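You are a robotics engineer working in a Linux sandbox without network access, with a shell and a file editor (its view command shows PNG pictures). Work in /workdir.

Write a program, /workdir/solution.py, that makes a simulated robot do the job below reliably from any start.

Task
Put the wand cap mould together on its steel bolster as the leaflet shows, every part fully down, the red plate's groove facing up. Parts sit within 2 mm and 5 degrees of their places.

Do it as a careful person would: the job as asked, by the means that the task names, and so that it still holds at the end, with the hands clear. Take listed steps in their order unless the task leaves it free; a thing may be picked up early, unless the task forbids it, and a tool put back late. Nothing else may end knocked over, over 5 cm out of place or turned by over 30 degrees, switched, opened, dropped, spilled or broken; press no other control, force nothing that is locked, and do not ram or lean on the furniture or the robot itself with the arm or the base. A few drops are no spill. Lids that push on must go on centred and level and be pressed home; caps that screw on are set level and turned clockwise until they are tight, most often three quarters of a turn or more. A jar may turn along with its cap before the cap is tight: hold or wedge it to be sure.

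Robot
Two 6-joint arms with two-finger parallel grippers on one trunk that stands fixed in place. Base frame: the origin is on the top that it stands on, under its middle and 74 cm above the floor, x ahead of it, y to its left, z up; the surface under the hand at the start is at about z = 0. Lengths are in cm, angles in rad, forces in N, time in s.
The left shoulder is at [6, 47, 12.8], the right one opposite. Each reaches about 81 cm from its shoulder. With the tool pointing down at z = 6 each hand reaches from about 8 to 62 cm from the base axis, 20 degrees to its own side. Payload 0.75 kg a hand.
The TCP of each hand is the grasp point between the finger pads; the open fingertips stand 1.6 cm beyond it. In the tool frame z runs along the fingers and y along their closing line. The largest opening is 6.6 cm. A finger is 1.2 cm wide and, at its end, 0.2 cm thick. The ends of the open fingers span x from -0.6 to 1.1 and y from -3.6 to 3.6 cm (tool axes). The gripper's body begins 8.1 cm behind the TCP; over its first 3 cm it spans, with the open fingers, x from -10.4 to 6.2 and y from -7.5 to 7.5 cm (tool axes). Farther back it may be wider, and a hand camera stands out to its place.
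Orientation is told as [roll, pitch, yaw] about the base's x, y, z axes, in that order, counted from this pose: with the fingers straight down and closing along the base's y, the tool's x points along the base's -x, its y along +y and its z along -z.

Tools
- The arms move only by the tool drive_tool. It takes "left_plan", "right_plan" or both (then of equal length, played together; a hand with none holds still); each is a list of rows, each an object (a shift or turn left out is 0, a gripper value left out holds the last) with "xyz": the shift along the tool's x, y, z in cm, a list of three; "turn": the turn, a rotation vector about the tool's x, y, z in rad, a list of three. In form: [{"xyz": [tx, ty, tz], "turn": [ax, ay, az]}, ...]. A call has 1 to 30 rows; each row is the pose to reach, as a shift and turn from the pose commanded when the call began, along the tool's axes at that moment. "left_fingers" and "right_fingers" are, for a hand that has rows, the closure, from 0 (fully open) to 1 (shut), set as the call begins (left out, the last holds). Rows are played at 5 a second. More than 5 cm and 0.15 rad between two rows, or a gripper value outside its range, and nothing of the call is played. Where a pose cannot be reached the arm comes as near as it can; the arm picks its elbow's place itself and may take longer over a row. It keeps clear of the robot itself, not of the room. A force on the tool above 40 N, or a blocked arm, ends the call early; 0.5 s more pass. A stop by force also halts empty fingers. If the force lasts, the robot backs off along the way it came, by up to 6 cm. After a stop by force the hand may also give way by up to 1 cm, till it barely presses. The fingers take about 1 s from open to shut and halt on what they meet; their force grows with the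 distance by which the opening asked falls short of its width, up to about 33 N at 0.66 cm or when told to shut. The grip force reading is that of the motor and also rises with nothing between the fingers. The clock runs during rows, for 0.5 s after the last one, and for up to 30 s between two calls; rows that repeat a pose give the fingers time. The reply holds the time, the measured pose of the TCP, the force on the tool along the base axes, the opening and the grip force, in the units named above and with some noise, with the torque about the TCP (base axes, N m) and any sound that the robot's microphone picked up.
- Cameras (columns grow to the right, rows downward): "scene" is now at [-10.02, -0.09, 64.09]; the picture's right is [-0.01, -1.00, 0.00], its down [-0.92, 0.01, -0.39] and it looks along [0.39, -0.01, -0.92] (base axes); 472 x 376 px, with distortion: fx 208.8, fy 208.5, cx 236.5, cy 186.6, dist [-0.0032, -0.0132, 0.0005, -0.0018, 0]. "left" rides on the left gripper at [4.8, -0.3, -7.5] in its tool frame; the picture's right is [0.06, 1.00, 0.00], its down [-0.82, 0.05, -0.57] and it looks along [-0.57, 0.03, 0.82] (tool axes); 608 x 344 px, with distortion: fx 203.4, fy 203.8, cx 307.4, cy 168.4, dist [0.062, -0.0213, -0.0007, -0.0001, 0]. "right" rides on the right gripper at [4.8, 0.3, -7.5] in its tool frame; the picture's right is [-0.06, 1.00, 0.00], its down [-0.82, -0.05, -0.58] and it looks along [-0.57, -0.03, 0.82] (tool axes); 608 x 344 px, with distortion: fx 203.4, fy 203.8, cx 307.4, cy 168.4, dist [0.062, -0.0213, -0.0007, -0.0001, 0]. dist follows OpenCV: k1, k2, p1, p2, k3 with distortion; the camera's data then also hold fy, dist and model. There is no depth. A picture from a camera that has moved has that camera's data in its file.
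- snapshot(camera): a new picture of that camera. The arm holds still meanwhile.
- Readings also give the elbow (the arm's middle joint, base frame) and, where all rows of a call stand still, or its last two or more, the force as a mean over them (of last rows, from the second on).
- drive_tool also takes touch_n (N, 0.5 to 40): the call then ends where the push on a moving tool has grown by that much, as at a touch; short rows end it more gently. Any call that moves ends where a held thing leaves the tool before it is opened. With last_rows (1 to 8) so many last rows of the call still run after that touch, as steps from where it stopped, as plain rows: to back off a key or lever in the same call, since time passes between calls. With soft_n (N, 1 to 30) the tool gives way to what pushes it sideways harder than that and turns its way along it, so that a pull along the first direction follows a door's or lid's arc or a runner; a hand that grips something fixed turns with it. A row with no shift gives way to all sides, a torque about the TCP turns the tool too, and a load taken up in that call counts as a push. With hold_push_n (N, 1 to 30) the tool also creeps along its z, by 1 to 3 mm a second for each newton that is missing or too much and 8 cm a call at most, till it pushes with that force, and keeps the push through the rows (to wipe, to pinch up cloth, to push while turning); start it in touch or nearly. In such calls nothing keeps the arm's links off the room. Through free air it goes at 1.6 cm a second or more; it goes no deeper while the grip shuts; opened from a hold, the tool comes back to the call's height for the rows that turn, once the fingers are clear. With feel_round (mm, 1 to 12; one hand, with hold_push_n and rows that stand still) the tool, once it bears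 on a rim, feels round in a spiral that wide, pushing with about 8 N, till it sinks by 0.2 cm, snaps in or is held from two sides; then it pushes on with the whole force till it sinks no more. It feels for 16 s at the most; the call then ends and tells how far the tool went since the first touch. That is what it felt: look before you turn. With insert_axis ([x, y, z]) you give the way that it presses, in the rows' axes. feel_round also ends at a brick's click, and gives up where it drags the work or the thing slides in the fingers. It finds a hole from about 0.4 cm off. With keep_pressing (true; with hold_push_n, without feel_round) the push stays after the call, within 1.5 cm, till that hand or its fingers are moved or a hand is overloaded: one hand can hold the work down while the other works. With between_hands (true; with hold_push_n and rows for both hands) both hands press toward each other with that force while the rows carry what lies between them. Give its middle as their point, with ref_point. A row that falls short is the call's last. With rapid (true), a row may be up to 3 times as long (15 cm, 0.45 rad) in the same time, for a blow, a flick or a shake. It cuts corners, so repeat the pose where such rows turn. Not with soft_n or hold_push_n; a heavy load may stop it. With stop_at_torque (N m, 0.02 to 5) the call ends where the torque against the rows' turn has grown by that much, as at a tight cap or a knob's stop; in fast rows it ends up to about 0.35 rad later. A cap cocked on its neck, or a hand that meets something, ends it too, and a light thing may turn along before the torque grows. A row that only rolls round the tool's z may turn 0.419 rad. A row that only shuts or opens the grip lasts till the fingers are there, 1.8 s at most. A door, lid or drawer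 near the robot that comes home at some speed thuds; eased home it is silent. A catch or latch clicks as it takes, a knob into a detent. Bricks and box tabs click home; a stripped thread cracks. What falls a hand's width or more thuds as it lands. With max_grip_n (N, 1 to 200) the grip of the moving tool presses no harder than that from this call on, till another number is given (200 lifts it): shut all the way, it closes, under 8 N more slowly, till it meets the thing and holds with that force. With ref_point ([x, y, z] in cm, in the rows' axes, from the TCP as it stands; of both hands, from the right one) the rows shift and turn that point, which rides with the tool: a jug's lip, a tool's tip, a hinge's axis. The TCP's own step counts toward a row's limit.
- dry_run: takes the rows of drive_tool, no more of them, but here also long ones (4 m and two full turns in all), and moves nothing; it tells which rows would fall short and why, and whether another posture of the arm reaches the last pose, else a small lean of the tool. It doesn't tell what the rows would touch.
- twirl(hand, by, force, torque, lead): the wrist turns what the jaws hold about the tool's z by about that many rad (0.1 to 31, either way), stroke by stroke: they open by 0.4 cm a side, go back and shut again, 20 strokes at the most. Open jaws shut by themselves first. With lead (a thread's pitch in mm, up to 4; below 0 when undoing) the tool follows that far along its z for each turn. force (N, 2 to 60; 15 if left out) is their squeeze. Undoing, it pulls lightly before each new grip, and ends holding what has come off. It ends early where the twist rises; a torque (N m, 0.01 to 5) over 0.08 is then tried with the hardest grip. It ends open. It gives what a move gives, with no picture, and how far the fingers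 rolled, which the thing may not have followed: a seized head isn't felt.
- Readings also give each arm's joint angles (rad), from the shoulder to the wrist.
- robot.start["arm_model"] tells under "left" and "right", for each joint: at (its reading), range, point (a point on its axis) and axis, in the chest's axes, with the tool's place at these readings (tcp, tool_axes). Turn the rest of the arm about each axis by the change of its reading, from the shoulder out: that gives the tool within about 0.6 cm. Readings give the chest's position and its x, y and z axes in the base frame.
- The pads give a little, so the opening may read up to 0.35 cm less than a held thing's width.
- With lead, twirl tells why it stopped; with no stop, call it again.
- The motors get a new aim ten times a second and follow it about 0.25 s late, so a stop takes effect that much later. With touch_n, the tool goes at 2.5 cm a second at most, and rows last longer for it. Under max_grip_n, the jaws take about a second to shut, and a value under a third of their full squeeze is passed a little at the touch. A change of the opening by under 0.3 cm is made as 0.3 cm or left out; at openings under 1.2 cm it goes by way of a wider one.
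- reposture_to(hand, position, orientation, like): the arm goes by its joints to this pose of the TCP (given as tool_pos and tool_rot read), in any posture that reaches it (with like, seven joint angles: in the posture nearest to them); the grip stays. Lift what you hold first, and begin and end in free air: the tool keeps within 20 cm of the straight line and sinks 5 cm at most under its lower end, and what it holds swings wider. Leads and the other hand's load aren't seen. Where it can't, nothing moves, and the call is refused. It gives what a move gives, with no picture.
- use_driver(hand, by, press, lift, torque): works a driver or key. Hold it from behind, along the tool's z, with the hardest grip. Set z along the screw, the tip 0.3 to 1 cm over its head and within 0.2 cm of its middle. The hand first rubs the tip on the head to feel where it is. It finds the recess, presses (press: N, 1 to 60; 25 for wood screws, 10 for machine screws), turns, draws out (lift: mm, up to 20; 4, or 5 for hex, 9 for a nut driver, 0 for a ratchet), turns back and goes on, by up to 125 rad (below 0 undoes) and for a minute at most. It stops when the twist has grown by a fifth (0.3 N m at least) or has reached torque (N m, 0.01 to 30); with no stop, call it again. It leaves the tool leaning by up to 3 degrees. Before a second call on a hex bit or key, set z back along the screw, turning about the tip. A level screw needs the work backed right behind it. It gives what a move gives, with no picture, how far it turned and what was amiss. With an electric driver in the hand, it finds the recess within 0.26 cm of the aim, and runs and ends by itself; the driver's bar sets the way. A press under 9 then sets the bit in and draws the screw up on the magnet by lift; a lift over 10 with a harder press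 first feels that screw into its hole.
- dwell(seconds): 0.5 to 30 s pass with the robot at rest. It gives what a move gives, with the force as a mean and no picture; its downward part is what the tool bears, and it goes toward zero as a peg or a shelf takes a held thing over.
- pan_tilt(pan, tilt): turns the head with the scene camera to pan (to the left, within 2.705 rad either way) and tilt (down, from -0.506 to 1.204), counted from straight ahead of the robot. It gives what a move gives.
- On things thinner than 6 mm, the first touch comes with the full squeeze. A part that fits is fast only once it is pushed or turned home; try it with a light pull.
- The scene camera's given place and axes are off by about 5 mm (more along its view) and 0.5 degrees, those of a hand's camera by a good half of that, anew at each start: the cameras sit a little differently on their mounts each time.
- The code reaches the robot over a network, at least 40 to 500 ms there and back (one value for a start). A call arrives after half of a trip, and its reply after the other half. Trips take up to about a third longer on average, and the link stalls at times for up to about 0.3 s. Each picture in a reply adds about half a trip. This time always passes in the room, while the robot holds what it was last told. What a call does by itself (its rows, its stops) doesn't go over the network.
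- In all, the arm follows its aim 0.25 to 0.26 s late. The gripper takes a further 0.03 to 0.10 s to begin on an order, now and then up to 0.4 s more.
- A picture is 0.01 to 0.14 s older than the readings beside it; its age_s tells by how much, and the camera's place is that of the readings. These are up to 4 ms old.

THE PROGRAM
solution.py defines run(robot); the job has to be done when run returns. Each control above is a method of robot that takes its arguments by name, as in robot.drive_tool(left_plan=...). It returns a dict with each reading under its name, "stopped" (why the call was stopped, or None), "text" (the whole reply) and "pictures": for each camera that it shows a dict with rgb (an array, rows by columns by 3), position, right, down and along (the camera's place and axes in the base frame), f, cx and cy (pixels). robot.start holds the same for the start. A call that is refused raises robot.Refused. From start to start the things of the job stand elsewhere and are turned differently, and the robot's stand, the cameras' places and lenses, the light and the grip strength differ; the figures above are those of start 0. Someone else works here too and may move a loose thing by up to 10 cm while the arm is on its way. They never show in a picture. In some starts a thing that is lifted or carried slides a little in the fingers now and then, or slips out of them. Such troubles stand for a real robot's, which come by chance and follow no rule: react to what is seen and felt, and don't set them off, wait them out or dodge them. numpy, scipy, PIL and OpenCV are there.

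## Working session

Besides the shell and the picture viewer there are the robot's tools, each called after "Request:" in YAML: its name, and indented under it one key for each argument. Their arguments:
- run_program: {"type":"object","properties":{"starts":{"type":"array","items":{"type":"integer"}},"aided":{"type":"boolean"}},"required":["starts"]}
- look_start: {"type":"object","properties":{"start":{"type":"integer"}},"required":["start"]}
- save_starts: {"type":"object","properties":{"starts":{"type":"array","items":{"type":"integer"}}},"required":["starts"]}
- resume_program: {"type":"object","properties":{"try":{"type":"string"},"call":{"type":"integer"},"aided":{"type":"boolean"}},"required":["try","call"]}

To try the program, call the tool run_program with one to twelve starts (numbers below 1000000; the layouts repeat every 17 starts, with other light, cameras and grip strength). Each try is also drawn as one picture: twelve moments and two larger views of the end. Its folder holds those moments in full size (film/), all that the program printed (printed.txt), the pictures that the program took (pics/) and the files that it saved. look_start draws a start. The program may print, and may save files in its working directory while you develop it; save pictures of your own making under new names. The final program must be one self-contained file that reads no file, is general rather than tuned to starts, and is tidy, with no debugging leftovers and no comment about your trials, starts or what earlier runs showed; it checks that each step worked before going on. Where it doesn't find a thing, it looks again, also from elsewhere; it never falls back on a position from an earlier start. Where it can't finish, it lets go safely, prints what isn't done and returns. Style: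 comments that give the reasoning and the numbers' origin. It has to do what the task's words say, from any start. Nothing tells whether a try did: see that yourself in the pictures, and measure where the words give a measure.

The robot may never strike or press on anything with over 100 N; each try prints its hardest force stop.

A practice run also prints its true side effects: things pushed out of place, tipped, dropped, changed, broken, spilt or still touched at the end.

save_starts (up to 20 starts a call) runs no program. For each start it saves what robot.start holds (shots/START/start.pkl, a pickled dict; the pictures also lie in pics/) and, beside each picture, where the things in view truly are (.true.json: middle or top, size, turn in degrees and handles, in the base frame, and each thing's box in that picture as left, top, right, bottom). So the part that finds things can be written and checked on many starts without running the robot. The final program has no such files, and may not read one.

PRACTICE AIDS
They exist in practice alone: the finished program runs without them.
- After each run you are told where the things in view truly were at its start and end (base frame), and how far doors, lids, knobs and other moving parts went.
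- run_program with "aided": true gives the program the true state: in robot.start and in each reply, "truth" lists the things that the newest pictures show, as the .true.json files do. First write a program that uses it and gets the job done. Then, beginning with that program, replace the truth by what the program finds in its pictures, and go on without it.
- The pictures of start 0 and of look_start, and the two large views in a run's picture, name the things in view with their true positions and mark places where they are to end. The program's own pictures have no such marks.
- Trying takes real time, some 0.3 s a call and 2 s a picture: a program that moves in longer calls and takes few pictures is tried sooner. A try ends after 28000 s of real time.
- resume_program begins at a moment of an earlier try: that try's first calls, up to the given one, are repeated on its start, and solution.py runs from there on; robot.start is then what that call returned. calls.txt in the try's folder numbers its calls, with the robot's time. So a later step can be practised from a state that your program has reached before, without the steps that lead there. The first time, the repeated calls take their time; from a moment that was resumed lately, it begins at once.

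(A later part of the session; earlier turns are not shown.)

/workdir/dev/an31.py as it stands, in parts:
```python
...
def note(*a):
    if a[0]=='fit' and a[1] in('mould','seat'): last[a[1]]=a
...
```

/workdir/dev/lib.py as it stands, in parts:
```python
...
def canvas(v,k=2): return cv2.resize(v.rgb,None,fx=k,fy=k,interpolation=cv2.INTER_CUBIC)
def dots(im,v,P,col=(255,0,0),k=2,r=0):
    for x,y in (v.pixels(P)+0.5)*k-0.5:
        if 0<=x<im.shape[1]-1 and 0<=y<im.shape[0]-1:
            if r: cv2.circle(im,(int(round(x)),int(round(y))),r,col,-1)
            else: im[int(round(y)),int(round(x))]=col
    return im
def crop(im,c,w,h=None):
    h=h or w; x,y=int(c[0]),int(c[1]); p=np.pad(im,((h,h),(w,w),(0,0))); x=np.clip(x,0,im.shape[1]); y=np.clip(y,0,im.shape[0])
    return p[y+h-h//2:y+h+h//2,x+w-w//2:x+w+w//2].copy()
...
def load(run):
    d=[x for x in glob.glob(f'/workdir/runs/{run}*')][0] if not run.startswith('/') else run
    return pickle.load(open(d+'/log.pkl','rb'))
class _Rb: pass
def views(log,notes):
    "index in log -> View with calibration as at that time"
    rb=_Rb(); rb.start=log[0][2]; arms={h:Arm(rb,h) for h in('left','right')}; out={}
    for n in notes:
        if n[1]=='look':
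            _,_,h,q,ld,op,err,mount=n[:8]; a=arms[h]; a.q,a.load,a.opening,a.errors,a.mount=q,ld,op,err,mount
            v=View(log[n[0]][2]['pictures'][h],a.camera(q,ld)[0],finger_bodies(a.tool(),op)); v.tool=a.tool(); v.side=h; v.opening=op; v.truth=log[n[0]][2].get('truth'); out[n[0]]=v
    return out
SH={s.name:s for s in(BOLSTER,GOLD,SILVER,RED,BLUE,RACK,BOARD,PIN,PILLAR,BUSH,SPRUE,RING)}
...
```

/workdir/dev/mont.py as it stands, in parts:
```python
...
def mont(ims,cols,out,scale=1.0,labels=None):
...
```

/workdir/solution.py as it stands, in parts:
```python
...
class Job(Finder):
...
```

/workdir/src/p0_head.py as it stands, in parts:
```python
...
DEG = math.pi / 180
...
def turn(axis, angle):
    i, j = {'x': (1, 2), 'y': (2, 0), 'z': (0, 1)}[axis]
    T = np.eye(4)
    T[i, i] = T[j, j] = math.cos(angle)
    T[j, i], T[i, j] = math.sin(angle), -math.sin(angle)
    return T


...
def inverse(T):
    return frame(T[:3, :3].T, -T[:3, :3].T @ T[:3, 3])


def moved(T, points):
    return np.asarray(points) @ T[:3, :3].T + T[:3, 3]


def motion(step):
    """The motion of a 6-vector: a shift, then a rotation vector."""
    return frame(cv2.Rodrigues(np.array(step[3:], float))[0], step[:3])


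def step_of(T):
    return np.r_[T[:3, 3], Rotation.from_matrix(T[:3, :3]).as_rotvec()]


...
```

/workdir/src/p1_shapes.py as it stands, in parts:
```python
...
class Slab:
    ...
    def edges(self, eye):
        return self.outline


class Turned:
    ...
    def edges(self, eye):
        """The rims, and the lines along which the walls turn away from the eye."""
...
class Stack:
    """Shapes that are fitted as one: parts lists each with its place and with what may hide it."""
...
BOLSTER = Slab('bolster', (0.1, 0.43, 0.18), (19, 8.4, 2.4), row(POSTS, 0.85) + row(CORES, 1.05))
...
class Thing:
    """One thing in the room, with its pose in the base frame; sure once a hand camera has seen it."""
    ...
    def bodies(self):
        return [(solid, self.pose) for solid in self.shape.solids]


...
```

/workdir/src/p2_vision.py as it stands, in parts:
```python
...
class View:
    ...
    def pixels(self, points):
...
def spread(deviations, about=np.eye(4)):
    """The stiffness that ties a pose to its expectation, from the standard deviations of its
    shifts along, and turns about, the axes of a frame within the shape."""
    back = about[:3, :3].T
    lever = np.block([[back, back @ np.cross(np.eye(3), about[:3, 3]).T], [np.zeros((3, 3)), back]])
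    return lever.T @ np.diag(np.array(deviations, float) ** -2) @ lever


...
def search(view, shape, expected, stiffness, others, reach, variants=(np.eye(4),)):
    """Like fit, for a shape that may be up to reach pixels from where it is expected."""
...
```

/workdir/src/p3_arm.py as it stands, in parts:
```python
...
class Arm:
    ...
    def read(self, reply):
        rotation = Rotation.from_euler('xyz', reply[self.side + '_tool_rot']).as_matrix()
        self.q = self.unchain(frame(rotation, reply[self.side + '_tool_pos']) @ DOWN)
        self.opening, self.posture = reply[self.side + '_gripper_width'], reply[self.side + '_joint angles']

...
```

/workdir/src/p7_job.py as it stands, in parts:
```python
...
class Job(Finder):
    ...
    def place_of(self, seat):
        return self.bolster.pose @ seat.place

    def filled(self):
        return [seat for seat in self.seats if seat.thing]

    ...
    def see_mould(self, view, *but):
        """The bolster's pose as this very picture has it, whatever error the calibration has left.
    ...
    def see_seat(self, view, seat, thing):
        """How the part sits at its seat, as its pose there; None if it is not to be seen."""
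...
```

```bash
cd /workdir && cat src/p7_job.py
```

```text
# ----------------------------------------------------------------------------------------------
# The job
# ----------------------------------------------------------------------------------------------

TRIES = 8       # for each step of the leaflet


class Seat:
    """Where a part belongs on the bolster, and the heights of the rims that it must pass."""

    def __init__(self, shape, x, z, gates):
        self.shape, self.place, self.thing = shape, shift(x, 0, z), None
        self.gates = [gate - z for gate in gates]
        self.rise = self.gates[0] + 1.8         # the part takes its last look from this far above


def leaflet():
    """The steps in the leaflet's order.  The bolster's holes go down to 0.8, so the pillars
    end at 7.8 and the pins at 5.3; the plates' tops follow from their thicknesses."""
    return ([Seat(PILLAR, x, 0.8, [2.4]) for x in POSTS] + [Seat(PIN, x, 0.8, [2.4]) for x in CORES]
            + [Seat(GOLD, 0, 2.4, [7.8, 5.3]), Seat(SILVER, 0, 3.4, [7.8, 5.3])]
            + [Seat(BUSH, x, 3.4, [7.8, 5.6]) for x in POSTS]
            + [Seat(RED, 0, 5.6, [7.8]), Seat(BLUE, 0, 6.6, [7.8]), Seat(SPRUE, 0, 6.7, [8.0]), Seat(RING, 0, 8.0, [9.5])])


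def shows_groove(view, pose):
    """Whether the red plate's top has the runner, a dark line along its middle."""
    def brightness(y):
        points = moved(pose, line((-3.5, y, RED.height), (3.5, y, RED.height))[:, :3])
        return view.sample(view.log, view.pixels(points[view.visible(points, ())])[None])[0, :, 0].mean()

    return min(brightness(y) for y in np.arange(-0.3, 0.31, 0.05)) < min(brightness(-0.8), brightness(0.8)) - 0.08


class Job(Finder):
    def __init__(self, robot):
        super().__init__(robot)
        self.seats = leaflet()

    def place_of(self, seat):
        return self.bolster.pose @ seat.place

    def filled(self):
        return [seat for seat in self.seats if seat.thing]

    # Watching the mould

    def see_mould(self, view, *but):
        """The bolster's pose as this very picture has it, whatever error the calibration has left.
        The parts that are in place are fitted with it, since they hide more and more of it."""
        stack = Stack([(BOLSTER, np.eye(4))] + [(seat.shape, seat.place) for seat in self.filled()])
        others, expected = self.bodies(self.bolster, *(seat.thing for seat in self.filled()), *but), self.bolster.pose
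        found = search(view, stack, expected, spread([0.15, 0.15, 0.25, 0.005, 0.005, 0.006]), others, 8)
        if found.support < 0.7:
            turns = [turn('z', angle * DEG) for angle in range(-12, 13, 3)]
            wide = search(view, stack, expected, spread([2, 2, 0.25, 0.005, 0.005, 0.1]), others, 45, turns)
            found = wide if wide.support > found.support + 0.1 else found
        miss = step_of(inverse(expected) @ found.pose)
        note('fit', 'mould', 'bolster', found.pose, found.support, miss, found.count)
        if found.count < 60:
            return expected
        if found.support < 0.5:
            self.bolster.sure = False
            raise Trouble('the mould is not where it was')
        if length(miss[:2]) > 0.6 or abs(miss[5]) > 2 * DEG:
            self.move_mould(found.pose)
        return found.pose

    def move_mould(self, pose):
        self.bolster.pose = lying_at(*pose[:2, 3], 0, yaw_of(pose))
        self.calibration.forget(self.bolster)
        for seat in self.filled():
            self.calibration.forget(seat.thing)
            seat.thing.pose = self.place_of(seat)

    def find_mould(self):
        """Finds the mould again with the scene camera, by its topmost slab."""
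        shape, place = ([(BOLSTER, np.eye(4))] + [(seat.shape, seat.place) for seat in self.filled() if not seat.shape.round])[-1]
        mould, known = [self.bolster] + [seat.thing for seat in self.filled()], self.things
        self.park()
        self.things = [thing for thing in known if thing not in mould]
        self.scan_table([shape], [place[2, 3]])
        found, self.things = [thing for thing in self.things if thing not in known], known
        if not found:
            raise Trouble('the mould was not found again')
        # It looks the same when turned by half a turn, but is not likely to have turned so far.
        self.move_mould(max((found[0].pose @ turn('z', angle) for angle in (0, math.pi)), key=lambda T: T[:3, 0] @ self.bolster.pose[:3, 0]))
        self.bolster.sure = True

    def see_seat(self, view, seat, thing):
        """How the part sits at its seat, as its pose there; None if it is not to be seen."""
        shape, mould = seat.shape, self.see_mould(view, thing)
        goal = mould @ seat.place
        # A bush sinks flush into its plate, which must not be taken to hide its rim.
        others = [(solid, shift(z=-0.2) @ mould @ inverse(self.bolster.pose) @ pose) for solid, pose in self.bodies(thing)]
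        leans = [np.eye(4)] + [turn(axis, angle * DEG) for axis in ('xy' if shape is RING else 'y' * (not shape.round))
                               for angle in ((-12, 12) if shape.round else (-4, 4))]
        fits = [fit([view], shape, goal, spread([0.1, 0.1, 2, 0.05, 0.05, 0.02]), others, start=goal @ shift(z=z) @ lean)
                for z in np.arange(0, seat.gates[0] + 0.7, 0.35) for lean in leans]
        found = max(fits, key=lambda f: f.support * min(1, f.count / 30))
        face = moved(found.pose, shape.face)
        face = face[view.visible(face, others)]
        colour = view.sample(view.likeness(shape.tone), view.pixels(face)[None]).mean() if len(face) else 0
        note('fit', 'seat', shape.name, found.pose, found.support, step_of(inverse(goal) @ found.pose), colour)
        return inverse(goal) @ found.pose if found.support > 0.5 and found.count > 20 and colour > 0.03 else None

    def inspect(self, arm, seat, thing):
        """Looks at the seat from up to three sides.  Fills it if the part is fully down; else the
        part is noted as standing proud, or as missing."""
        top, proud = moved(self.place_of(seat), (0, 0, seat.shape.height)), None
        across = self.bolster.pose[:2, 1] * -np.sign(self.bolster.pose[0, 1])
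        for bearing in across, -across, across[::-1] * (1, -1):
            self.travel(arm, self.vantage(arm, top, 14 if seat.shape.round else 17, 35 * DEG, bearing))
            sits = self.see_seat(arm.look(), seat, thing)
            # A single picture tells the height to 2 mm; a part that is caught stands much higher.
            if sits is not None and length(sits[:2, 3]) < 0.3 and abs(sits[2, 3]) < 0.3 and tilt_of(sits) < 4 * DEG:
                seat.thing, thing.pose = thing, self.place_of(seat)
                return
            proud = sits if sits is not None and sits[2, 3] > 0 else proud
        if proud is None:
            self.lose(thing)
            raise Trouble(f'the {seat.shape.name} is not in its place')
        thing.pose = self.place_of(seat) @ proud
        raise Trouble(f'the {seat.shape.name} is not fully down')

    # Picking up

    def pick(self, thing, goal, rise):
        """Grips the thing so that it can be put at the goal, and lifts it."""
        shape = thing.shape
        for _ in range(4):
            plan = self.transfer(thing, goal, rise)
            if plan is None:
                raise Trouble(f'no grip takes the {shape.name} where it has to go')
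            arm, hold = plan
            planned = thing.pose
            note('plan', shape.name, arm.side, planned, hold)
            self.travel(arm, shift(z=HOVER) @ planned @ hold)
            view = self.relocate(arm, thing)
            if length(step_of(inverse(planned) @ thing.pose) * (1, 1, 1, 8, 8, 8 * (not shape.round))) < 0.7:
                break
        if shape is RED and not shows_groove(view, thing.pose):
            raise Trouble('the red plate shows no groove on top')
        arm.set_fingers(opening_for(shape))
        self.reach_down(arm, thing.pose @ hold)
        before = thing.middle()
        self.relocate(arm, thing)
        if length((thing.middle() - before)[:2]) > 0.15:
            arm.move(shift(z=0.8) @ arm.tool(), 0.4)
            self.reach_down(arm, thing.pose @ hold)
        arm.set_fingers(0)
        note('shut', shape.name, arm.opening)
        if abs(arm.opening + 0.1 - shape.width) > 0.3:
            arm.set_fingers(opening_for(shape))
            raise Trouble(f'the fingers did not close on the {shape.name}')
        arm.held, arm.grip, arm.load = thing, inverse(arm.tool()) @ thing.pose, shape.mass
        arm.move(shift(z=3.5) @ arm.tool(), 0.5, free=False)
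        self.see_grip(arm, arm.look())
        return arm

    def reach_down(self, arm, tool):
        """Brings the open hand down to its grip, in ever shorter steps that keep it in line."""
        if arm.tool()[2, 3] - tool[2, 3] > 2.8:
            arm.move(shift(z=2.2) @ tool)
        for _ in range(10):
            miss = (arm.tool() - tool)[:3, 3]
            if miss[2] < 0.1 and length(miss[:2]) < 0.08:
                break
            arm.step_down(shift(z=max(0, miss[2] - np.clip(0.5 * miss[2], 0.25, 0.7))) @ tool)
        note('reached', miss)

    # Putting down

    def lower(self, arm, goal, gates, end):
        """Lowers the held thing along the goal's axis till it is at most end above the goal, or
        does not get on.  Before each gate it waits till it is in line.  Returns the height left."""
        waits, stalls, wanted, before, bias = 0, 0, None, math.inf, np.zeros(2)
        for _ in range(45):
            miss = (arm.tool() @ arm.grip - goal)[:3, 3]
            height, astray = miss[2], length(miss[:2])
            behind = 0 if wanted is None else height - wanted
            stalls, before = (stalls + 1) * (behind > 0.2 and height > before - 0.05), height
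            note('lower', miss, behind)
            # The arm presses with about 4 N for each cm that it is behind, once the load is off it.
            if height < end or behind > 0.9 + 2.5 * arm.load:
                break
            gap = min([height - gate for gate in gates if height > gate - 0.4], default=height - end + 0.5)
            step = np.clip(0.5 * (gap - 0.2), 0.3, 0.9)
            if 0.05 < gap < 0.55 and astray > 0.08 and waits < 4:
                step, waits = 0.04, waits + 1
            free = height - step > max(gates) - 0.1 and stalls < 2
            if not free:
                bias = np.clip(bias - 0.4 * miss[:2], -0.25, 0.25)
            wanted = height - step if free or wanted is None else min(height, wanted) - step
            arm.step_down(shift(*bias, wanted) @ goal @ inverse(arm.grip), free)
        return height

    def let_go(self, arm, pose):
        """Opens the fingers and lifts them off the thing, which is then taken to be at pose."""
        thing, tool = arm.held, arm.tool()
        arm.held, arm.grip, arm.load, thing.pose = None, None, 0.0, pose
        arm.follow([arm.q + (0, 0.001, 0, 0, 0, 0)], free=False)        # takes the push off
        arm.set_fingers(min(OPEN, thing.shape.width + 0.9))
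        self.lift_clear(arm, tool)

    def lift_clear(self, arm, tool):
        """Lifts the hand straight up from the given pose, with what it holds, above all that stands
        near it.  Only there does an empty hand open wide."""
        low = moved(tool, PINCH) if arm.held is None else (tool @ arm.grip)[:3, 3]
        bodies = [moved(pose, solid.corners) for solid, pose in self.bodies()]
        top = max([P[:, 2].max() for P in bodies if length(P.mean(0)[:2] - low[:2]) < 8], default=0)
        if low[2] < top + 2.5:
            arm.move(shift(z=max(3.0, top + 2.5 - low[2])) @ tool, 0.6, free=arm.held is None)
        if arm.held is None and arm.opening < OPEN - 0.1:
            arm.set_fingers(OPEN)

    def insert(self, arm, seat):
        """Brings the held part over its seat and lowers it in."""
        shape, gates, rise = seat.shape, seat.gates, seat.rise
        for offset in [(0, 0), (0, 0), (0.13, 0), (-0.13, 0), (0, 0.13), (0, -0.13)]:
            put = self.puts(arm, arm.held, arm.grip, self.place_of(seat), rise)
            if put is None:
                raise Trouble(f'the {shape.name} cannot be put in as it is held')
            spin = inverse(self.place_of(seat)) @ put[1]
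            # A plate hides the whole mould from the camera unless it is held to one side.
            aside = np.zeros(3) if shape.round else self.bolster.pose[:3, 1] * -8 * np.sign(self.bolster.pose[0, 1]) + (0, 0, 0.7)
            self.travel(arm, shift(*aside) @ shift(z=rise) @ put[1] @ inverse(arm.grip))
            view = arm.look()
            self.see_grip(arm, view)
            goal = shift(*offset) @ self.see_mould(view) @ seat.place @ spin
            # After a long way, or a swing in the fingers, the part is set right and measured again.
            for _ in range(3):
                miss = step_of(inverse(shift(z=rise) @ goal) @ arm.tool() @ arm.grip)
                if length(miss[:2]) < 0.6 and length(miss[3:]) < 3 * DEG:
                    break
                self.travel(arm, shift(z=rise) @ goal @ inverse(arm.grip))
                self.see_grip(arm, arm.look())
            tips = moved(goal @ inverse(arm.grip), FINGER_TIP[:2])[:, 2].min()
            end = max(0.1, goal[2, 3] + shape.sunk + 0.3 - tips)
            height = self.lower(arm, goal, gates, end)
            note('lowered', shape.name, height, end, gates)
            if height < max(gates[-1] - 0.55, end + 0.2):
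                return self.let_go(arm, goal)
            arm.look()
            arm.move(shift(z=rise) @ goal @ inverse(arm.grip), 0.5, free=False)
        raise Trouble(f'the {shape.name} does not go in')

    def set_down(self, arm, goal):
        put = self.puts(arm, arm.held, arm.grip, goal, HOVER)
        if put is None:
            raise Trouble(f'the {arm.held.shape.name} cannot be set down as it is held')
        self.travel(arm, shift(z=HOVER) @ put[1] @ inverse(arm.grip))
        self.see_grip(arm, arm.look())
        self.lower(arm, put[1], [0.0], -0.3)
        self.let_go(arm, put[1])

    def rests_for(self, thing):
        """Poses in which the thing can be left on the mat: upright first, then lying."""
        shape, spots = thing.shape, self.free_spots(thing)
        yield from (shift(x, y) for x, y in spots)
        if shape.round and shape is not RING:
            for (x, y), (attitude, foot) in itertools.product(spots[:4], shape.rests[1][::len(shape.rests[1]) // 8]):
                yield shift(x, y) @ attitude

    def set_aside(self, arm):
        """Puts the held thing on a free place of the mat."""
        for goal in self.rests_for(arm.held):
            if self.puts(arm, arm.held, arm.grip, goal, HOVER):
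                return self.set_down(arm, goal)
        raise Trouble(f'there is no place to put the {arm.held.shape.name} down')

    def make_handy(self, thing):
        """Moves a part that cannot go straight to its seat: onto its foot if a grip allows that,
        else to a place where it lies so that one does."""
        for goal in self.rests_for(thing):
            if not self.transfer(thing, goal, HOVER):
                continue
            before, thing.pose = thing.pose, goal
            helps = is_level(goal) or self.transfer(thing, shift(*goal[:2, 3]), HOVER)
            thing.pose = before
            if helps:
                return self.set_down(self.pick(thing, goal, HOVER), goal)
        raise Trouble(f'the {thing.shape.name} cannot be gripped as it lies')

    # The steps

    def fetch(self, seat):
        """Picks up a part for the seat, and returns the arm that holds it."""
        def loose():
            return [thing for thing in self.things if thing.shape is seat.shape and thing not in [s.thing for s in self.seats]]

        if self.last_seen is not None or not loose():
            self.find_missing()
            self.last_seen = None
        if not loose():
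            raise Trouble(f'no {seat.shape.name} is to be found')
        thing = min(loose(), key=lambda t: length((t.pose - self.place_of(seat))[:2, 3]))
        for _ in range(2):
            if tilt_of(thing.pose) > 50 * DEG or not self.transfer(thing, self.place_of(seat), seat.rise):
                self.make_handy(thing)
        return self.pick(thing, self.place_of(seat), seat.rise)

    def recover(self, seat, again):
        """Frees the hands after a trouble.  A part that has left the fingers over the mould may
        have fallen into its seat; one that keeps failing is put down, to be gripped anew."""
        for arm in self.arms:
            thing = arm.held
            if thing:
                arm.set_fingers(0)
            if thing and not arm.holds():
                self.let_go(arm, arm.tool() @ arm.grip)
            else:
                self.lift_clear(arm, arm.tool())
            arm.anchor()
            if arm.held and (again or not self.bolster.sure or arm.held.shape is not seat.shape):
                self.set_aside(arm)
            elif thing and not arm.held:
                if length((thing.pose - self.place_of(seat))[:2, 3]) < 3:
                    thing.pose = self.place_of(seat)
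                    return self.inspect(arm, seat, thing)
                self.lose(thing)
        if not self.bolster.sure:
            self.find_mould()

    def mount(self, seat):
        """Does one step of the leaflet, and says whether it is done."""
        was_holding = False
        for attempt in range(TRIES):
            try:
                if attempt:
                    holding = any(arm.held for arm in self.arms)
                    again, was_holding = was_holding and holding, holding and not was_holding
                    self.recover(seat, again)
                if not seat.thing:
                    arm = next((arm for arm in self.arms if arm.held), None) or self.fetch(seat)
                    thing = arm.held
                    self.insert(arm, seat)
                    self.inspect(arm, seat, thing)
                return True
            except (Trouble, self.robot.Refused) as trouble:
                note('trouble', str(trouble))
                print(f'{seat.shape.name}: {trouble}')
        return False

    def finish(self):
        """Leaves nothing in the hands, and takes them clear of the table."""
        for arm in self.arms:
            if arm.held:
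                self.lift_clear(arm, arm.tool())
                try:
                    self.set_aside(arm)
                except Trouble:
                    pose = arm.tool() @ arm.grip
                    self.lower(arm, shift(z=-pose[2, 3]) @ pose, [0.0], -0.3)
                    self.let_go(arm, arm.tool() @ arm.grip)
        self.park()

    def run(self):
        try:
            self.survey()
            all(self.mount(seat) for seat in self.seats)
            self.finish()
        except (Trouble, self.robot.Refused) as trouble:
            print(f'Stopped: {trouble}')
        undone = [seat.shape.name for seat in self.seats if not seat.thing]
        print('Not done: ' + ', '.join(undone) if undone else 'The mould is assembled.')


def run(robot):
    Job(robot).run()
```

```bash
cd /workdir && cat dev/build.py dev/rec.py dev/show.py dev/lib.py dev/an31.py dev/ds.py
```

```text
import sys,glob,re
mode=sys.argv[1]
parts=[open(f).read() for f in sorted(glob.glob('/workdir/src/p*.py'))]
s=''.join(parts)
if mode=='final':
    s=re.sub(r'^ *note\(.*\)\n','',s,flags=re.M)
else:
    for f in sys.argv[2:]: s+='\n\n'+open('/workdir/dev/'+f+'.py').read()
    s+=open('/workdir/dev/rec.py').read()
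open('/workdir/solution.py','w').write(s.rstrip()+'\n'); compile(s,'solution.py','exec'); print(s.count('\n'),'lines')


# ---- development harness (not part of the final program) ----
import pickle as _pk, time as _tm, traceback as _tb
class _Rec:
    def __init__(s, r):
        s._r = r; s.start = r.start; s.Refused = r.Refused; s.log = [('start', None, r.start)]
    def __getattr__(s, k):
        f = getattr(s._r, k)
        def g(**a):
            try:
                out = f(**a)
            except s.Refused as e:
                s.log.append((k, a, {'refused': str(e)})); raise
            s.log.append((k, a, out)); return out
        return g
_notes = []
_rec = None
def note(*a):
    _notes.append((len(_rec.log) - 1 if _rec else -1,) + a)
_run = run
def run(robot):
    global _rec
    _rec = _Rec(robot); t = _tm.time()
    try:
        _run(_rec)
    except Exception:
        print(_tb.format_exc()[-900:])
    finally:
        _pk.dump((_rec.log, _notes), open('log.pkl', 'wb')); print('real %.0f s, cpu %.0f s' % (_tm.time() - t, _tm.process_time()))
# python dev/show.py RUN [from to] : prints notes ; python dev/show.py RUN pics i j k : overlays
exec(open('/workdir/dev/lib.py').read())
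log,notes=load(sys.argv[1]); args=sys.argv[2:]
def fmt(x):
    if isinstance(x,np.ndarray):
        if x.shape==(4,4): return '@'+str(x[:3,3].round(2))+'t%.0f'%(tilt_of(x)/DEG)
        if x.shape==(6,): return str(np.r_[x[:3],x[3:]/DEG].round(2))
        return str(x.round(2))
    if isinstance(x,(float,np.floating)): return '%.2f'%x
    return str(x)
if args and args[0] in('pics','full'):
    V=views(log,notes); ims=[]; lab=[]
    for i in map(int,args[1:]):
        i=max(k for k in V if k<=i); v=V[i]; k=2 if args[0]=='full' else 3; im=canvas(v,k); c=None
        for n in notes:
            if n[1]=='fit' and i<=n[0]<min([j for j in V if j>i],default=1e9):
                sh=SH[n[3]]; e=v.edges(sh,n[4],[]); dots(im,v,moved(n[4],e[:,:3]),(255,0,0),k,1 if k==3 else 0)
                if c is None or n[2]!='mould': c=v.pixels(moved(n[4],(0,0,sh.height/2)))*k
        ims.append(im if args[0]=='full' else crop(im,c if c is not None else (912,560),520,420)); lab.append(str(i))
    mont(ims,1 if args[0]=='full' and len(ims)<2 else 2 if args[0]=='full' else 3,'a',1 if args[0]!='full' or len(ims)<2 else 0.66,lab)
else:
    a,b=(int(args[0]),int(args[1])) if len(args)>1 else (0,1e9)
    skip=set(('look','follow')+tuple(x[1:] for x in args[2:] if x[0]=='-'))
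    for n in notes:
        if a<=n[0]<=b and n[1] not in skip and not(n[1]=='fit' and n[2] in skip): print(' '.join(fmt(x) for x in n))
    for i,(k,ar,r) in enumerate(log):
        if a<=i<=b and (r.get('stopped') or 'refused' in r or any('short' in x or 'out of reach' in x for x in r)): print(i,k,{x:r[x] for x in r if x in('stopped','refused') or 'short' in x or 'reach' in x})
import glob,pickle,sys,os,time
sys.path.insert(0,'/workdir/dev')
for _f in sorted(glob.glob('/workdir/src/p*.py')): exec(compile(open(_f).read(),_f,'exec'))
from mont import mont
np.set_printoptions(linewidth=200,suppress=True,precision=3)
def note(*a): pass
def canvas(v,k=2): return cv2.resize(v.rgb,None,fx=k,fy=k,interpolation=cv2.INTER_CUBIC)
def dots(im,v,P,col=(255,0,0),k=2,r=0):
    for x,y in (v.pixels(P)+0.5)*k-0.5:
        if 0<=x<im.shape[1]-1 and 0<=y<im.shape[0]-1:
            if r: cv2.circle(im,(int(round(x)),int(round(y))),r,col,-1)
            else: im[int(round(y)),int(round(x))]=col
    return im
def crop(im,c,w,h=None):
    h=h or w; x,y=int(c[0]),int(c[1]); p=np.pad(im,((h,h),(w,w),(0,0))); x=np.clip(x,0,im.shape[1]); y=np.clip(y,0,im.shape[0])
    return p[y+h-h//2:y+h+h//2,x+w-w//2:x+w+w//2].copy()
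def toolof(r,h): return frame(Rotation.from_euler('xyz',r[h+'_tool_rot']).as_matrix()@np.diag([-1,1,-1]),r[h+'_tool_pos'])
def load(run):
    d=[x for x in glob.glob(f'/workdir/runs/{run}*')][0] if not run.startswith('/') else run
    return pickle.load(open(d+'/log.pkl','rb'))
class _Rb: pass
def views(log,notes):
    "index in log -> View with calibration as at that time"
    rb=_Rb(); rb.start=log[0][2]; arms={h:Arm(rb,h) for h in('left','right')}; out={}
    for n in notes:
        if n[1]=='look':
            _,_,h,q,ld,op,err,mount=n[:8]; a=arms[h]; a.q,a.load,a.opening,a.errors,a.mount=q,ld,op,err,mount
            v=View(log[n[0]][2]['pictures'][h],a.camera(q,ld)[0],finger_bodies(a.tool(),op)); v.tool=a.tool(); v.side=h; v.opening=op; v.truth=log[n[0]][2].get('truth'); out[n[0]]=v
    return out
SH={s.name:s for s in(BOLSTER,GOLD,SILVER,RED,BLUE,RACK,BOARD,PIN,PILLAR,BUSH,SPRUE,RING)}
def scene_of(log,notes):
    i=[n[0] for n in notes if n[1]=='scene'][0]; p=log[i][2]['pictures']['scene']; return View(p,camera_pose(p))
def truth_of(log,upto=10**9):
    tr={}
    for k,a,r in log[:upto]:
        for t in r.get('truth') or (): tr.setdefault((t['name'],tuple(t['centre'])),t)
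    return list(tr.values())
def scatter(sets,xr,yr,title,W=360,H=300):
    im=np.full((H,W,3),255,np.uint8)
    for t in np.linspace(0,1,6):
        cv2.line(im,(int(t*(W-1)),0),(int(t*(W-1)),H),(225,225,225)); cv2.line(im,(0,int((1-t)*(H-1))),(W,int((1-t)*(H-1))),(225,225,225))
        cv2.putText(im,'%.2g'%(xr[0]+t*(xr[1]-xr[0])),(int(t*(W-30)),H-3),0,0.33,(0,120,0)); cv2.putText(im,'%.2g'%(yr[0]+t*(yr[1]-yr[0])),(0,int((1-t)*(H-22))+10),0,0.33,(0,120,0))
    for xs,ys,col in sets:
        for x,y in zip(xs,ys): cv2.circle(im,(int((x-xr[0])/(xr[1]-xr[0])*W),int((1-(y-yr[0])/(yr[1]-yr[0]))*H)),2,col,-1)
    cv2.putText(im,title,(60,12),0,0.45,(0,0,0)); cv2.rectangle(im,(0,0),(W-1,H-1),(0,0,0)); return im
# see_mould / see_seat / groove on the recorded aided job
exec(open('/workdir/dev/ds.py').read())
def note(*a):
    if a[0]=='fit' and a[1] in('mould','seat'): last[a[1]]=a
last={}
f6=lambda x:str(np.r_[x[:3],x[3:]/DEG].round(2))
for run in sys.argv[1:]:
    log,notes=load(run); V=views(log,notes); rb=_Rb(); rb.start=log[0][2]; J=Job(rb); k=0; held=None
    for n in notes:
        if n[1]!='fit': continue
        v=V[max(i for i in V if i<=n[0])]
        if n[2]=='pre' and n[3]=='red runner plate' or n[2]=='pre' and n[3]=='red plate': print('groove',shows_groove(v,n[4]),shows_groove(v,n[4]@shift(y=1.4)))
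        if n[2]=='grip': v.fingers+=[(s,n[4]) for s in SH[n[3]].solids]
        if n[2]=='mould':
            B=n[4]@inverse(motion(n[6])); J.bolster=Thing(BOLSTER,B); J.things=[J.bolster]+[s.thing for s in J.filled()]
            for s in J.filled(): s.thing.pose=J.place_of(s)
            seat=J.seats[k]; isseat=len(v.fingers)==4
            try:
                if not isseat: J.see_mould(v); a=last['mould']; print(run[-2:],n[0],seat.shape.name,'mould %.2f n%d'%(a[4],a[6]),f6(a[5]),'old %.2f'%n[5],f6(n[6]))
                else:
                    t=Thing(seat.shape,J.place_of(seat)); t0=time.time(); r=J.see_seat(v,seat,t); a=last['seat']; m=last['mould']
                    print('      seat',r is not None,'%.2f col %.2f'%(a[4],a[6]),f6(a[5]),'mould %.2f n%d'%(m[4],m[6]),'%.1fs'%(time.time()-t0),end=' '); seat.thing=t; k+=1
                    if k<14: J.things.append(t); r=J.see_seat(v,J.seats[k],None); a=last['seat']; print('| next(empty)',r is not None,'%.2f col %.2f z %.1f'%(a[4],a[6],a[5][2]))
            except Trouble as e: print(e)
# offline datasets: views of a survey with the true things in the calibrated frame
exec(open('/workdir/dev/lib.py').read())
exec(open('/workdir/dev/aid.py').read().split('def aided_survey')[0])
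def dataset(run):
    log,notes=load(run); V=views(log,notes); D=[n[2] for n in notes if n[1]=='gauge'][0]; g=[n[0] for n in notes if n[1]=='gauge'][0]
    rb=_Rb(); rb.start=log[0][2]; rb.Refused=Exception; F=Finder(rb); parts=[]
    for t in truth_of(log,g+1):
        if t['name'] in SHAPES:
            sh=SHAPES[t['name']]
            if sh.round: parts.append((sh,moved(D,t['centre']),t['tilt']))
            else:
                P=D@true_poses(t)[0]
                if t['tilt']: P=[n[4] for n in notes if n[1]=='fit' and n[2]=='tilted' and n[3]==sh.name][0]
                F.things.append(Thing(sh,P))
        if t['name']=='mould leaflet': F.screens=[(Solid([(x,y,z) for x in(-21,21) for y,z in((-9.6,0),(9.6,0),(9.6,26.5),(2,26.5))]),lying_at(*t['centre'][:2],0,t['yaw']*DEG))]
    F.bolster=[t for t in F.things if t.shape is BOLSTER][0]
    s=[n[0] for n in notes if n[1]=='sweep'][0]
    return F,{k:v for k,v in V.items() if s<k<=g},parts,V
```

```bash
cd /workdir && OMP_NUM_THREADS=1 timeout 500 python dev/an31.py 015_start10 2>&1 | cut -c1-230
```

```text
10 103 guide pillar mould 0.99 n69 [-0.01  0.05 -0.   -0.05 -0.05  0.07] old 1.00 [-0.01  0.04 -0.02 -0.    0.01  0.08]
10 134 guide pillar mould 0.96 n113 [-0.01  0.06 -0.01 -0.03 -0.05  0.1 ] old 1.00 [-0.02  0.04 -0.04 -0.   -0.01 -0.01]
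10 155 guide pillar mould 0.97 n88 [-0.03  0.05 -0.02 -0.09 -0.06  0.01] old 1.00 [-0.03  0.04 -0.04 -0.01 -0.   -0.03]
      seat True 0.91 col 0.34 [-0.02 -0.03  0.29 -1.39  1.08  0.  ] mould 0.91 n238 0.2s | next(empty) False 0.36 col 0.00 z 0.2
10 190 guide pillar mould 0.97 n123 [-0.04  0.03 -0.06 -0.05 -0.04 -0.05] old 1.00 [-0.04  0.02 -0.06 -0.01 -0.05 -0.02]
      seat True 0.95 col 0.71 [-0.03 -0.01  0.13 -1.21  0.21 -0.  ] mould 0.90 n132 0.2s | next(empty) False 0.00 col 0.00 z 0.0
10 227 core pin mould 0.86 n281 [ 0.02  0.08 -0.06 -0.17 -0.02 -0.06] old 0.99 [ 0.02  0.08 -0.07  0.03 -0.01 -0.06]
      seat True 0.73 col 0.97 [ 0.04  0.02 -0.11 -1.16 -1.   -0.  ] mould 0.92 n164 0.2s | next(empty) False 0.34 col 0.79 z 0.2
10 269 core pin mould 0.85 n265 [-0.03  0.06  0.   -0.28 -0.22  0.09] old 1.00 [ 0.01  0.05 -0.05 -0.04 -0.02  0.01]
      seat True 0.97 col 0.29 [-0.   -0.03 -0.14  0.37 -0.29  0.  ] mould 0.88 n173 0.2s | next(empty) False 0.24 col 0.60 z 0.2
10 309 core pin mould 0.81 n266 [-0.02  0.05 -0.   -0.34 -0.16  0.04] old 1.00 [-0.    0.04 -0.04 -0.02 -0.04 -0.06]
10 324 core pin mould 0.82 n258 [-0.03  0.1  -0.04 -0.35 -0.11  0.14] old 1.00 [-0.01  0.09 -0.07 -0.01 -0.02 -0.09]
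      seat True 0.96 col 0.29 [-0.02 -0.01 -0.14  0.65 -0.37  0.  ] mould 0.89 n177 0.2s | next(empty) False 0.25 col 0.61 z 0.3
10 359 core pin mould 0.86 n238 [-0.05  0.05 -0.01 -0.42 -0.14 -0.05] old 1.00 [-0.03  0.04 -0.04 -0.   -0.02 -0.05]
      seat True 0.93 col 0.29 [-0.01 -0.03 -0.16  0.98 -0.44  0.  ] mould 0.87 n214 0.2s | next(empty) False 0.53 col 0.00 z 0.9
10 397 gold plate mould 0.73 n231 [-0.    0.01 -0.03 -0.26  0.07  0.03] old 1.00 [ 0.02  0.01 -0.03  0.    0.01 -0.03]
      seat True 1.00 col 0.45 [ 0.08  0.05  0.1   0.97  0.29 -0.07] mould 0.82 n344 1.0s | next(empty) False 0.23 col 0.24 z 2.1
10 443 silver plate mould 0.81 n186 [ 0.04 -0.02 -0.04 -0.04  0.05 -0.  ] old 1.00 [-0.   -0.02 -0.03  0.    0.02 -0.04]
      seat True 0.90 col 0.64 [ 0.11 -0.02  0.03 -0.17  0.42 -0.29] mould 0.55 n432 1.1s | next(empty) False 0.00 col 0.00 z 0.0
10 495 guide bush mould 0.83 n144 [0.09 0.06 0.13 0.09 0.11 0.17] old 1.00 [ 0.01  0.04 -0.   -0.01  0.01  0.04]
      seat True 0.71 col 0.12 [-0.   -0.03  0.34  0.37 -0.7  -0.  ] mould 0.75 n404 0.3s | next(empty) False 0.76 col 0.00 z 0.1
10 546 guide bush mould 0.74 n297 [ 0.06  0.09 -0.04  0.03  0.01 -0.1 ] old 1.00 [ 0.01  0.09 -0.04 -0.01 -0.04 -0.08]
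      seat True 0.74 col 0.33 [ 0.09  0.01  0.21  0.28  3.26 -0.  ] mould 0.61 n285 0.6s | next(empty) False 1.00 col 0.00 z -0.9
groove True False
groove True False
10 591 red plate mould 0.77 n77 [ 0.15 -0.01  0.01  0.03  0.02  0.01] old 0.00 [0. 0. 0. 0. 0. 0.]
      seat True 1.00 col 0.41 [ 0.09 -0.03  0.06  0.67  0.27 -0.08] mould 0.71 n243 0.6s | next(empty) False 0.27 col 0.00 z -0.1
10 628 blue plate mould 0.92 n51 [ 0.08 -0.1  -0.07  0.04 -0.01  0.05] old 0.00 [0. 0. 0. 0. 0. 0.]
      seat True 0.94 col 0.47 [ 0.09 -0.06 -0.3  -0.57 -0.04  0.07] mould 0.81 n241 0.5s | next(empty) False 0.20 col 0.00 z 0.9
10 670 sprue bush mould 0.98 n197 [ 0.12  0.11 -0.11  0.01  0.27  0.17] old 1.00 [ 0.05  0.08 -0.03 -0.01 -0.01  0.02]
      seat True 0.95 col 0.51 [-0.05 -0.03 -0.1  -0.17  1.52  0.  ] mould 0.91 n275 0.3s | next(empty) False 0.28 col 0.00 z 0.1
10 707 locating ring mould 0.90 n163 [ 0.14  0.09  0.02 -0.05  0.19  0.24] old 1.00 [ 0.04  0.08 -0.02 -0.01 -0.01  0.06]
      seat True 0.82 col 0.66 [-0.04  0.07 -0.04 -0.23  1.12 -0.01] mould 0.87 n360 0.7s 
```

```bash
cd /workdir && python - <<'E'
import re
p='src/p7_job.py'; s=open(p).read()
a=s.index("    def see_mould(self, view, *but):"); b=s.index("        miss = step_of(inverse(expected) @ found.pose)\n        note('fit', 'mould'")
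s=s[:a]+'''    def see_mould(self, view):
        """The bolster's pose as this very picture has it, whatever error the calibration has left.
        Where too little of it shows, the parts that are in place are fitted with it."""
        expected, tight = self.bolster.pose, spread([0.15, 0.15, 0.25, 0.005, 0.005, 0.006])
        found = search(view, BOLSTER, expected, tight, self.bodies(self.bolster), 8)
        if found.count < 60 or found.support < 0.8:
            stack = Stack([(BOLSTER, np.eye(4))] + [(seat.shape, seat.place) for seat in self.filled()])
            others = self.bodies(self.bolster, *(seat.thing for seat in self.filled()))
            found = search(view, stack, expected, tight, others, 8)
            if found.support < 0.7:
                turns = [turn('z', angle * DEG) for angle in range(-12, 13, 3)]
                wide = search(view, stack, expected, spread([2, 2, 0.25, 0.005, 0.005, 0.1]), others, 45, turns)
                found = wide if wide.support > found.support + 0.15 else found
'''+s[b:]
s=s.replace("        if found.support < 0.5:\n            self.bolster.sure = False","        if found.support < 0.45:\n            self.bolster.sure = False")
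s=s.replace("self.see_mould(view, thing)","self.see_mould(view)")
open(p,'w').write(s)
p='dev/an31.py'; s=open(p).read()
s=s.replace("t=Thing(seat.shape,J.place_of(seat)); t0","t=Thing(seat.shape,J.place_of(seat)); J.things.append(t); t0").replace("if k<14: J.things.append(t); r=","if k<14: r=")
open(p,'w').write(s)
E
OMP_NUM_THREADS=1 timeout 500 python dev/an31.py 015_start10 015_start1 2>&1 | cut -c1-200 | grep -v "^1[0 ] .*old 1.00"
```

```text
      seat True 0.92 col 0.34 [-0.02 -0.02  0.29 -1.39  1.08 -0.  ] mould 0.95 n219 0.2s | next(empty) False 0.35 col 0.00 z 0.2
      seat True 0.91 col 0.71 [-0.02 -0.05  0.12 -1.48  0.15  0.  ] mould 0.94 n117 0.2s | next(empty) False 0.00 col 0.00 z 0.0
10 227 core pin mould 0.96 n135 [ 0.02  0.07 -0.07  0.06  0.01 -0.15] old 0.99 [ 0.02  0.08 -0.07  0.03 -0.01 -0.06]
      seat True 0.72 col 0.97 [ 0.04  0.02 -0.11 -1.17 -0.97 -0.  ] mould 0.98 n122 0.2s | next(empty) False 0.34 col 0.79 z 0.2
      seat True 0.96 col 0.29 [-0.02 -0.02 -0.14  0.42 -0.59  0.  ] mould 0.96 n113 0.2s | next(empty) False 0.29 col 0.59 z -0.1
      seat True 0.96 col 0.29 [-0.02 -0.01 -0.16  0.49 -0.48  0.  ] mould 0.94 n103 0.2s | next(empty) False 0.23 col 0.61 z 0.1
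      seat True 0.93 col 0.29 [-0.01 -0.02 -0.17  0.65 -0.63  0.  ] mould 0.98 n80 0.2s | next(empty) False 0.49 col 0.00 z 0.9
      seat True 1.00 col 0.45 [ 0.09  0.05  0.12  1.07  0.33 -0.03] mould 1.00 n90 0.9s | next(empty) False 0.23 col 0.28 z 2.8
      seat True 0.90 col 0.64 [ 0.12 -0.02  0.09 -0.04  0.58 -0.3 ] mould 1.00 n64 0.8s | next(empty) False 0.00 col 0.00 z 0.0
      seat True 0.62 col 0.16 [-0.03 -0.02  0.23  0.92 -1.42 -0.  ] mould 0.99 n76 0.3s | next(empty) False 0.84 col 0.00 z 0.2
      seat True 0.58 col 0.37 [-0.   -0.06 -0.04  1.61  0.42 -0.  ] mould 0.91 n90 0.3s | next(empty) False 0.75 col 0.00 z -0.8
groove True False
groove True False
10 591 red plate mould 0.77 n77 [ 0.15 -0.01  0.01  0.03  0.02  0.01] old 0.00 [0. 0. 0. 0. 0. 0.]
      seat True 1.00 col 0.41 [ 0.12 -0.04  0.17  1.06  0.32 -0.02] mould 1.00 n68 0.5s | next(empty) False 0.55 col 0.00 z -0.1
10 628 blue plate mould 0.92 n51 [ 0.08 -0.1  -0.07  0.04 -0.01  0.05] old 0.00 [0. 0. 0. 0. 0. 0.]
      seat True 0.94 col 0.47 [ 0.15 -0.04  0.02 -0.27  0.17  0.09] mould 1.00 n74 0.4s | next(empty) False 0.24 col 0.00 z 1.2
      seat True 0.82 col 0.51 [ 0.05  0.   -0.42 -0.08 -4.48  0.  ] mould 1.00 n84 0.2s | next(empty) False 0.29 col 0.00 z 1.1
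      seat True 0.80 col 0.66 [-0.03  0.16 -0.1  -0.71  1.11 -0.01] mould 1.00 n80 0.6s t1 105 guide pillar mould 1.00 n119 [-0.04  0.06  0.06 -0.11 -0.17  0.07] old 1.00 [-0.04  0.05  0.06 -0.04 -0.1
      seat True 0.86 col 0.31 [-0.01 -0.01  0.23 -1.01  1.3  -0.  ] mould 0.97 n238 0.2s | next(empty) False 0.40 col 0.00 z 0.1
t1 145 guide pillar mould 0.96 n124 [ 0.01  0.02 -0.07 -0.03 -0.07 -0.05] old 1.00 [-0.    0.01 -0.06 -0.01 -0.08 -0.01]
      seat True 0.83 col 0.76 [-0.04 -0.08  0.08 -1.31  0.34 -0.  ] mould 0.93 n121 0.2s | next(empty) False 0.00 col 0.00 z 0.0
t1 188 core pin mould 0.94 n132 [ 0.06  0.05 -0.06  0.03 -0.02  0.03] old 1.00 [ 0.07  0.05 -0.06  0.01 -0.01  0.05]
      seat True 0.81 col 0.60 [ 0.02 -0.04 -0.23  0.82  0.97  0.01] mould 0.91 n143 0.2s | next(empty) False 0.31 col 0.61 z 0.1
t1 226 core pin mould 0.93 n102 [ 0.04  0.11 -0.02 -0.04 -0.07 -0.02] old 1.00 [ 0.04  0.11 -0.01 -0.01 -0.07 -0.03]
      seat True 0.74 col 0.97 [-0.04 -0.16 -0.07 -3.5   0.85  0.  ] mould 0.94 n134 0.2s | next(empty) False 0.41 col 0.62 z 0.2
t1 262 core pin mould 0.91 n79 [-0.01  0.06 -0.   -0.02 -0.1   0.05] old 1.00 [-0.    0.06 -0.01 -0.01 -0.11  0.01]
      seat True 0.85 col 0.68 [-0.03 -0.04 -0.18  0.79 -0.52 -0.  ] mould 0.98 n111 0.2s | next(empty) False 0.20 col 0.61 z 0.2
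t1 301 core pin mould 0.91 n70 [ 0.01  0.06 -0.03 -0.03 -0.04 -0.02] old 1.00 [ 0.    0.06 -0.02 -0.01 -0.06 -0.03]
      seat True 0.92 col 0.36 [-0.02 -0.02 -0.12  0.24 -0.35  0.  ] mould 1.00 n68 0.2s | next(empty) False 0.51 col 0.00 z 1.0
t1 341 gold plate mould 0.69 n183 [ 0.04  0.04 -0.02 -0.12 -0.07 -0.08] old 1.00 [-0.    0.01  0.02  0.   -0.    0.01]
      seat True 1.00 col 0.50 [ 0.13  0.06  0.07  0.8  -0.1  -0.18] mould 1.00 n85 1.0s | next(empty) False 0.31 col 0.10 z 4.8
t1 388 silver plate mould 0.68 n215 [ 0.04  0.01 -0.08 -0.06  0.09 -0.14] old 1.00 [ 0.02 -0.01 -0.05 -0.    0.03 -0.09]
      seat True 0.83 col 0.73 [-0.05 -0.1   0.08  0.12  0.25 -0.2 ] mould 0.98 n65 0.8s | next(empty) False 0.12 col 0.00 z 4.4
t1 440 guide bush mould 1.00 n83 [-0.02  0.08  0.02 -0.03 -0.06  0.  ] old 1.00 [-0.02  0.08  0.02 -0.03 -0.06  0.  ]
      seat True 0.58 col 0.22 [-0.01 -0.03  0.43  0.91  0.12 -0.  ] mould 1.00 n96 0.2s | next(empty) False 0.00 col 0.00 z 0.0
t1 482 guide bush mould 1.00 n97 [ 0.03  0.08 -0.   -0.   -0.07 -0.05] old 1.00 [ 0.03  0.08 -0.   -0.   -0.07 -0.05]
      seat True 0.77 col 0.52 [ 0.1   0.02  0.25  0.27  3.13 -0.  ] mould 1.00 n87 0.2s | next(empty) False 0.58 col 0.00 z -0.3
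groove True False
groove True False
t1 530 red plate mould 0.89 n85 [ 0.08  0.03 -0.06 -0.04  0.06 -0.04] old 0.00 [0. 0. 0. 0. 0. 0.]
      seat True 1.00 col 0.42 [-0.   -0.   -0.22 -0.31  0.67 -0.2 ] mould 0.93 n120 0.6s | next(empty) False 0.10 col 0.00 z 0.2
t1 570 blue plate mould 0.94 n49 [-0.06  0.02 -0.19 -0.05  0.05 -0.15] old 0.00 [0. 0. 0. 0. 0. 0.]
      seat True 1.00 col 0.70 [ 0.08 -0.15 -0.04 -0.35  1.13 -0.64] mould 1.00 n75 0.4s | next(empty) False 0.25 col 0.00 z 1.4
t1 614 sprue bush mould 1.00 n60 [-0.    0.04 -0.01 -0.   -0.05  0.05] old 1.00 [-0.    0.04 -0.01 -0.   -0.05  0.05]
      seat False 0.38 col 0.09 [ 0.03 -0.04  0.93  2.74  2.51  0.  ] mould 0.85 n66 0.2s | next(empty) False 0.19 col 0.00 z 0.2
t1 653 locating ring mould 0.99 n149 [ 0.01  0.05 -0.04 -0.69 -0.01 -0.13] old 0.45 [ 0.01 -0.4  -0.09  0.04 -0.01 -0.03]
      seat True 0.63 col 0.69 [ 0.04 -0.1   0.62  1.52 11.31 -0.01] mould 1.00 n77 0.5s 
```

```bash
cd /workdir && cat > dev/an32.py <<'E'
exec(open('/workdir/dev/ds.py').read())
def note(*a):
    if a[0]=='fit' and a[1] in('mould','seat'): last[a[1]]=a
last={}; ims=[]; lab=[]
for run in sys.argv[1:]:
    log,notes=load(run); V=views(log,notes); rb=_Rb(); rb.start=log[0][2]; J=Job(rb); k=0
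    for n in notes:
        if n[1]!='fit': continue
        v=V[max(i for i in V if i<=n[0])]
        if n[2]=='grip': v.fingers+=[(s,n[4]) for s in SH[n[3]].solids]
        if n[2]=='mould' and len(v.fingers)==4:
            B=n[4]@inverse(motion(n[6])); J.bolster=Thing(BOLSTER,B); J.things=[J.bolster]+[s.thing for s in J.filled()]
            for s in J.filled(): s.thing.pose=J.place_of(s)
            seat=J.seats[k]; t=Thing(seat.shape,J.place_of(seat)); J.things.append(t); r=J.see_seat(v,seat,t); a=last['seat']; m=last['mould']; seat.thing=t; k+=1
            if k in(9,10,13,14):
                im=canvas(v,5); sh=seat.shape; g=m[3]@seat.place
                dots(im,v,moved(g,v.edges(sh,g,[])[:,:3]),(0,255,0),5,1); dots(im,v,moved(a[3],v.edges(sh,a[3],[])[:,:3]),(255,0,0),5,1)
                ims.append(crop(im,v.pixels(moved(g,(0,0,sh.height)))*5,420,380)); lab.append('%s %d'%(run[-2:],n[0]))
mont(ims,4,'a',1,lab)
E
OMP_NUM_THREADS=1 timeout 500 python dev/an32.py 015_start10 015_start1; cat runs/015_start1/printed.txt | tail -20
```

```text
real 844 s, cpu 47 s
```

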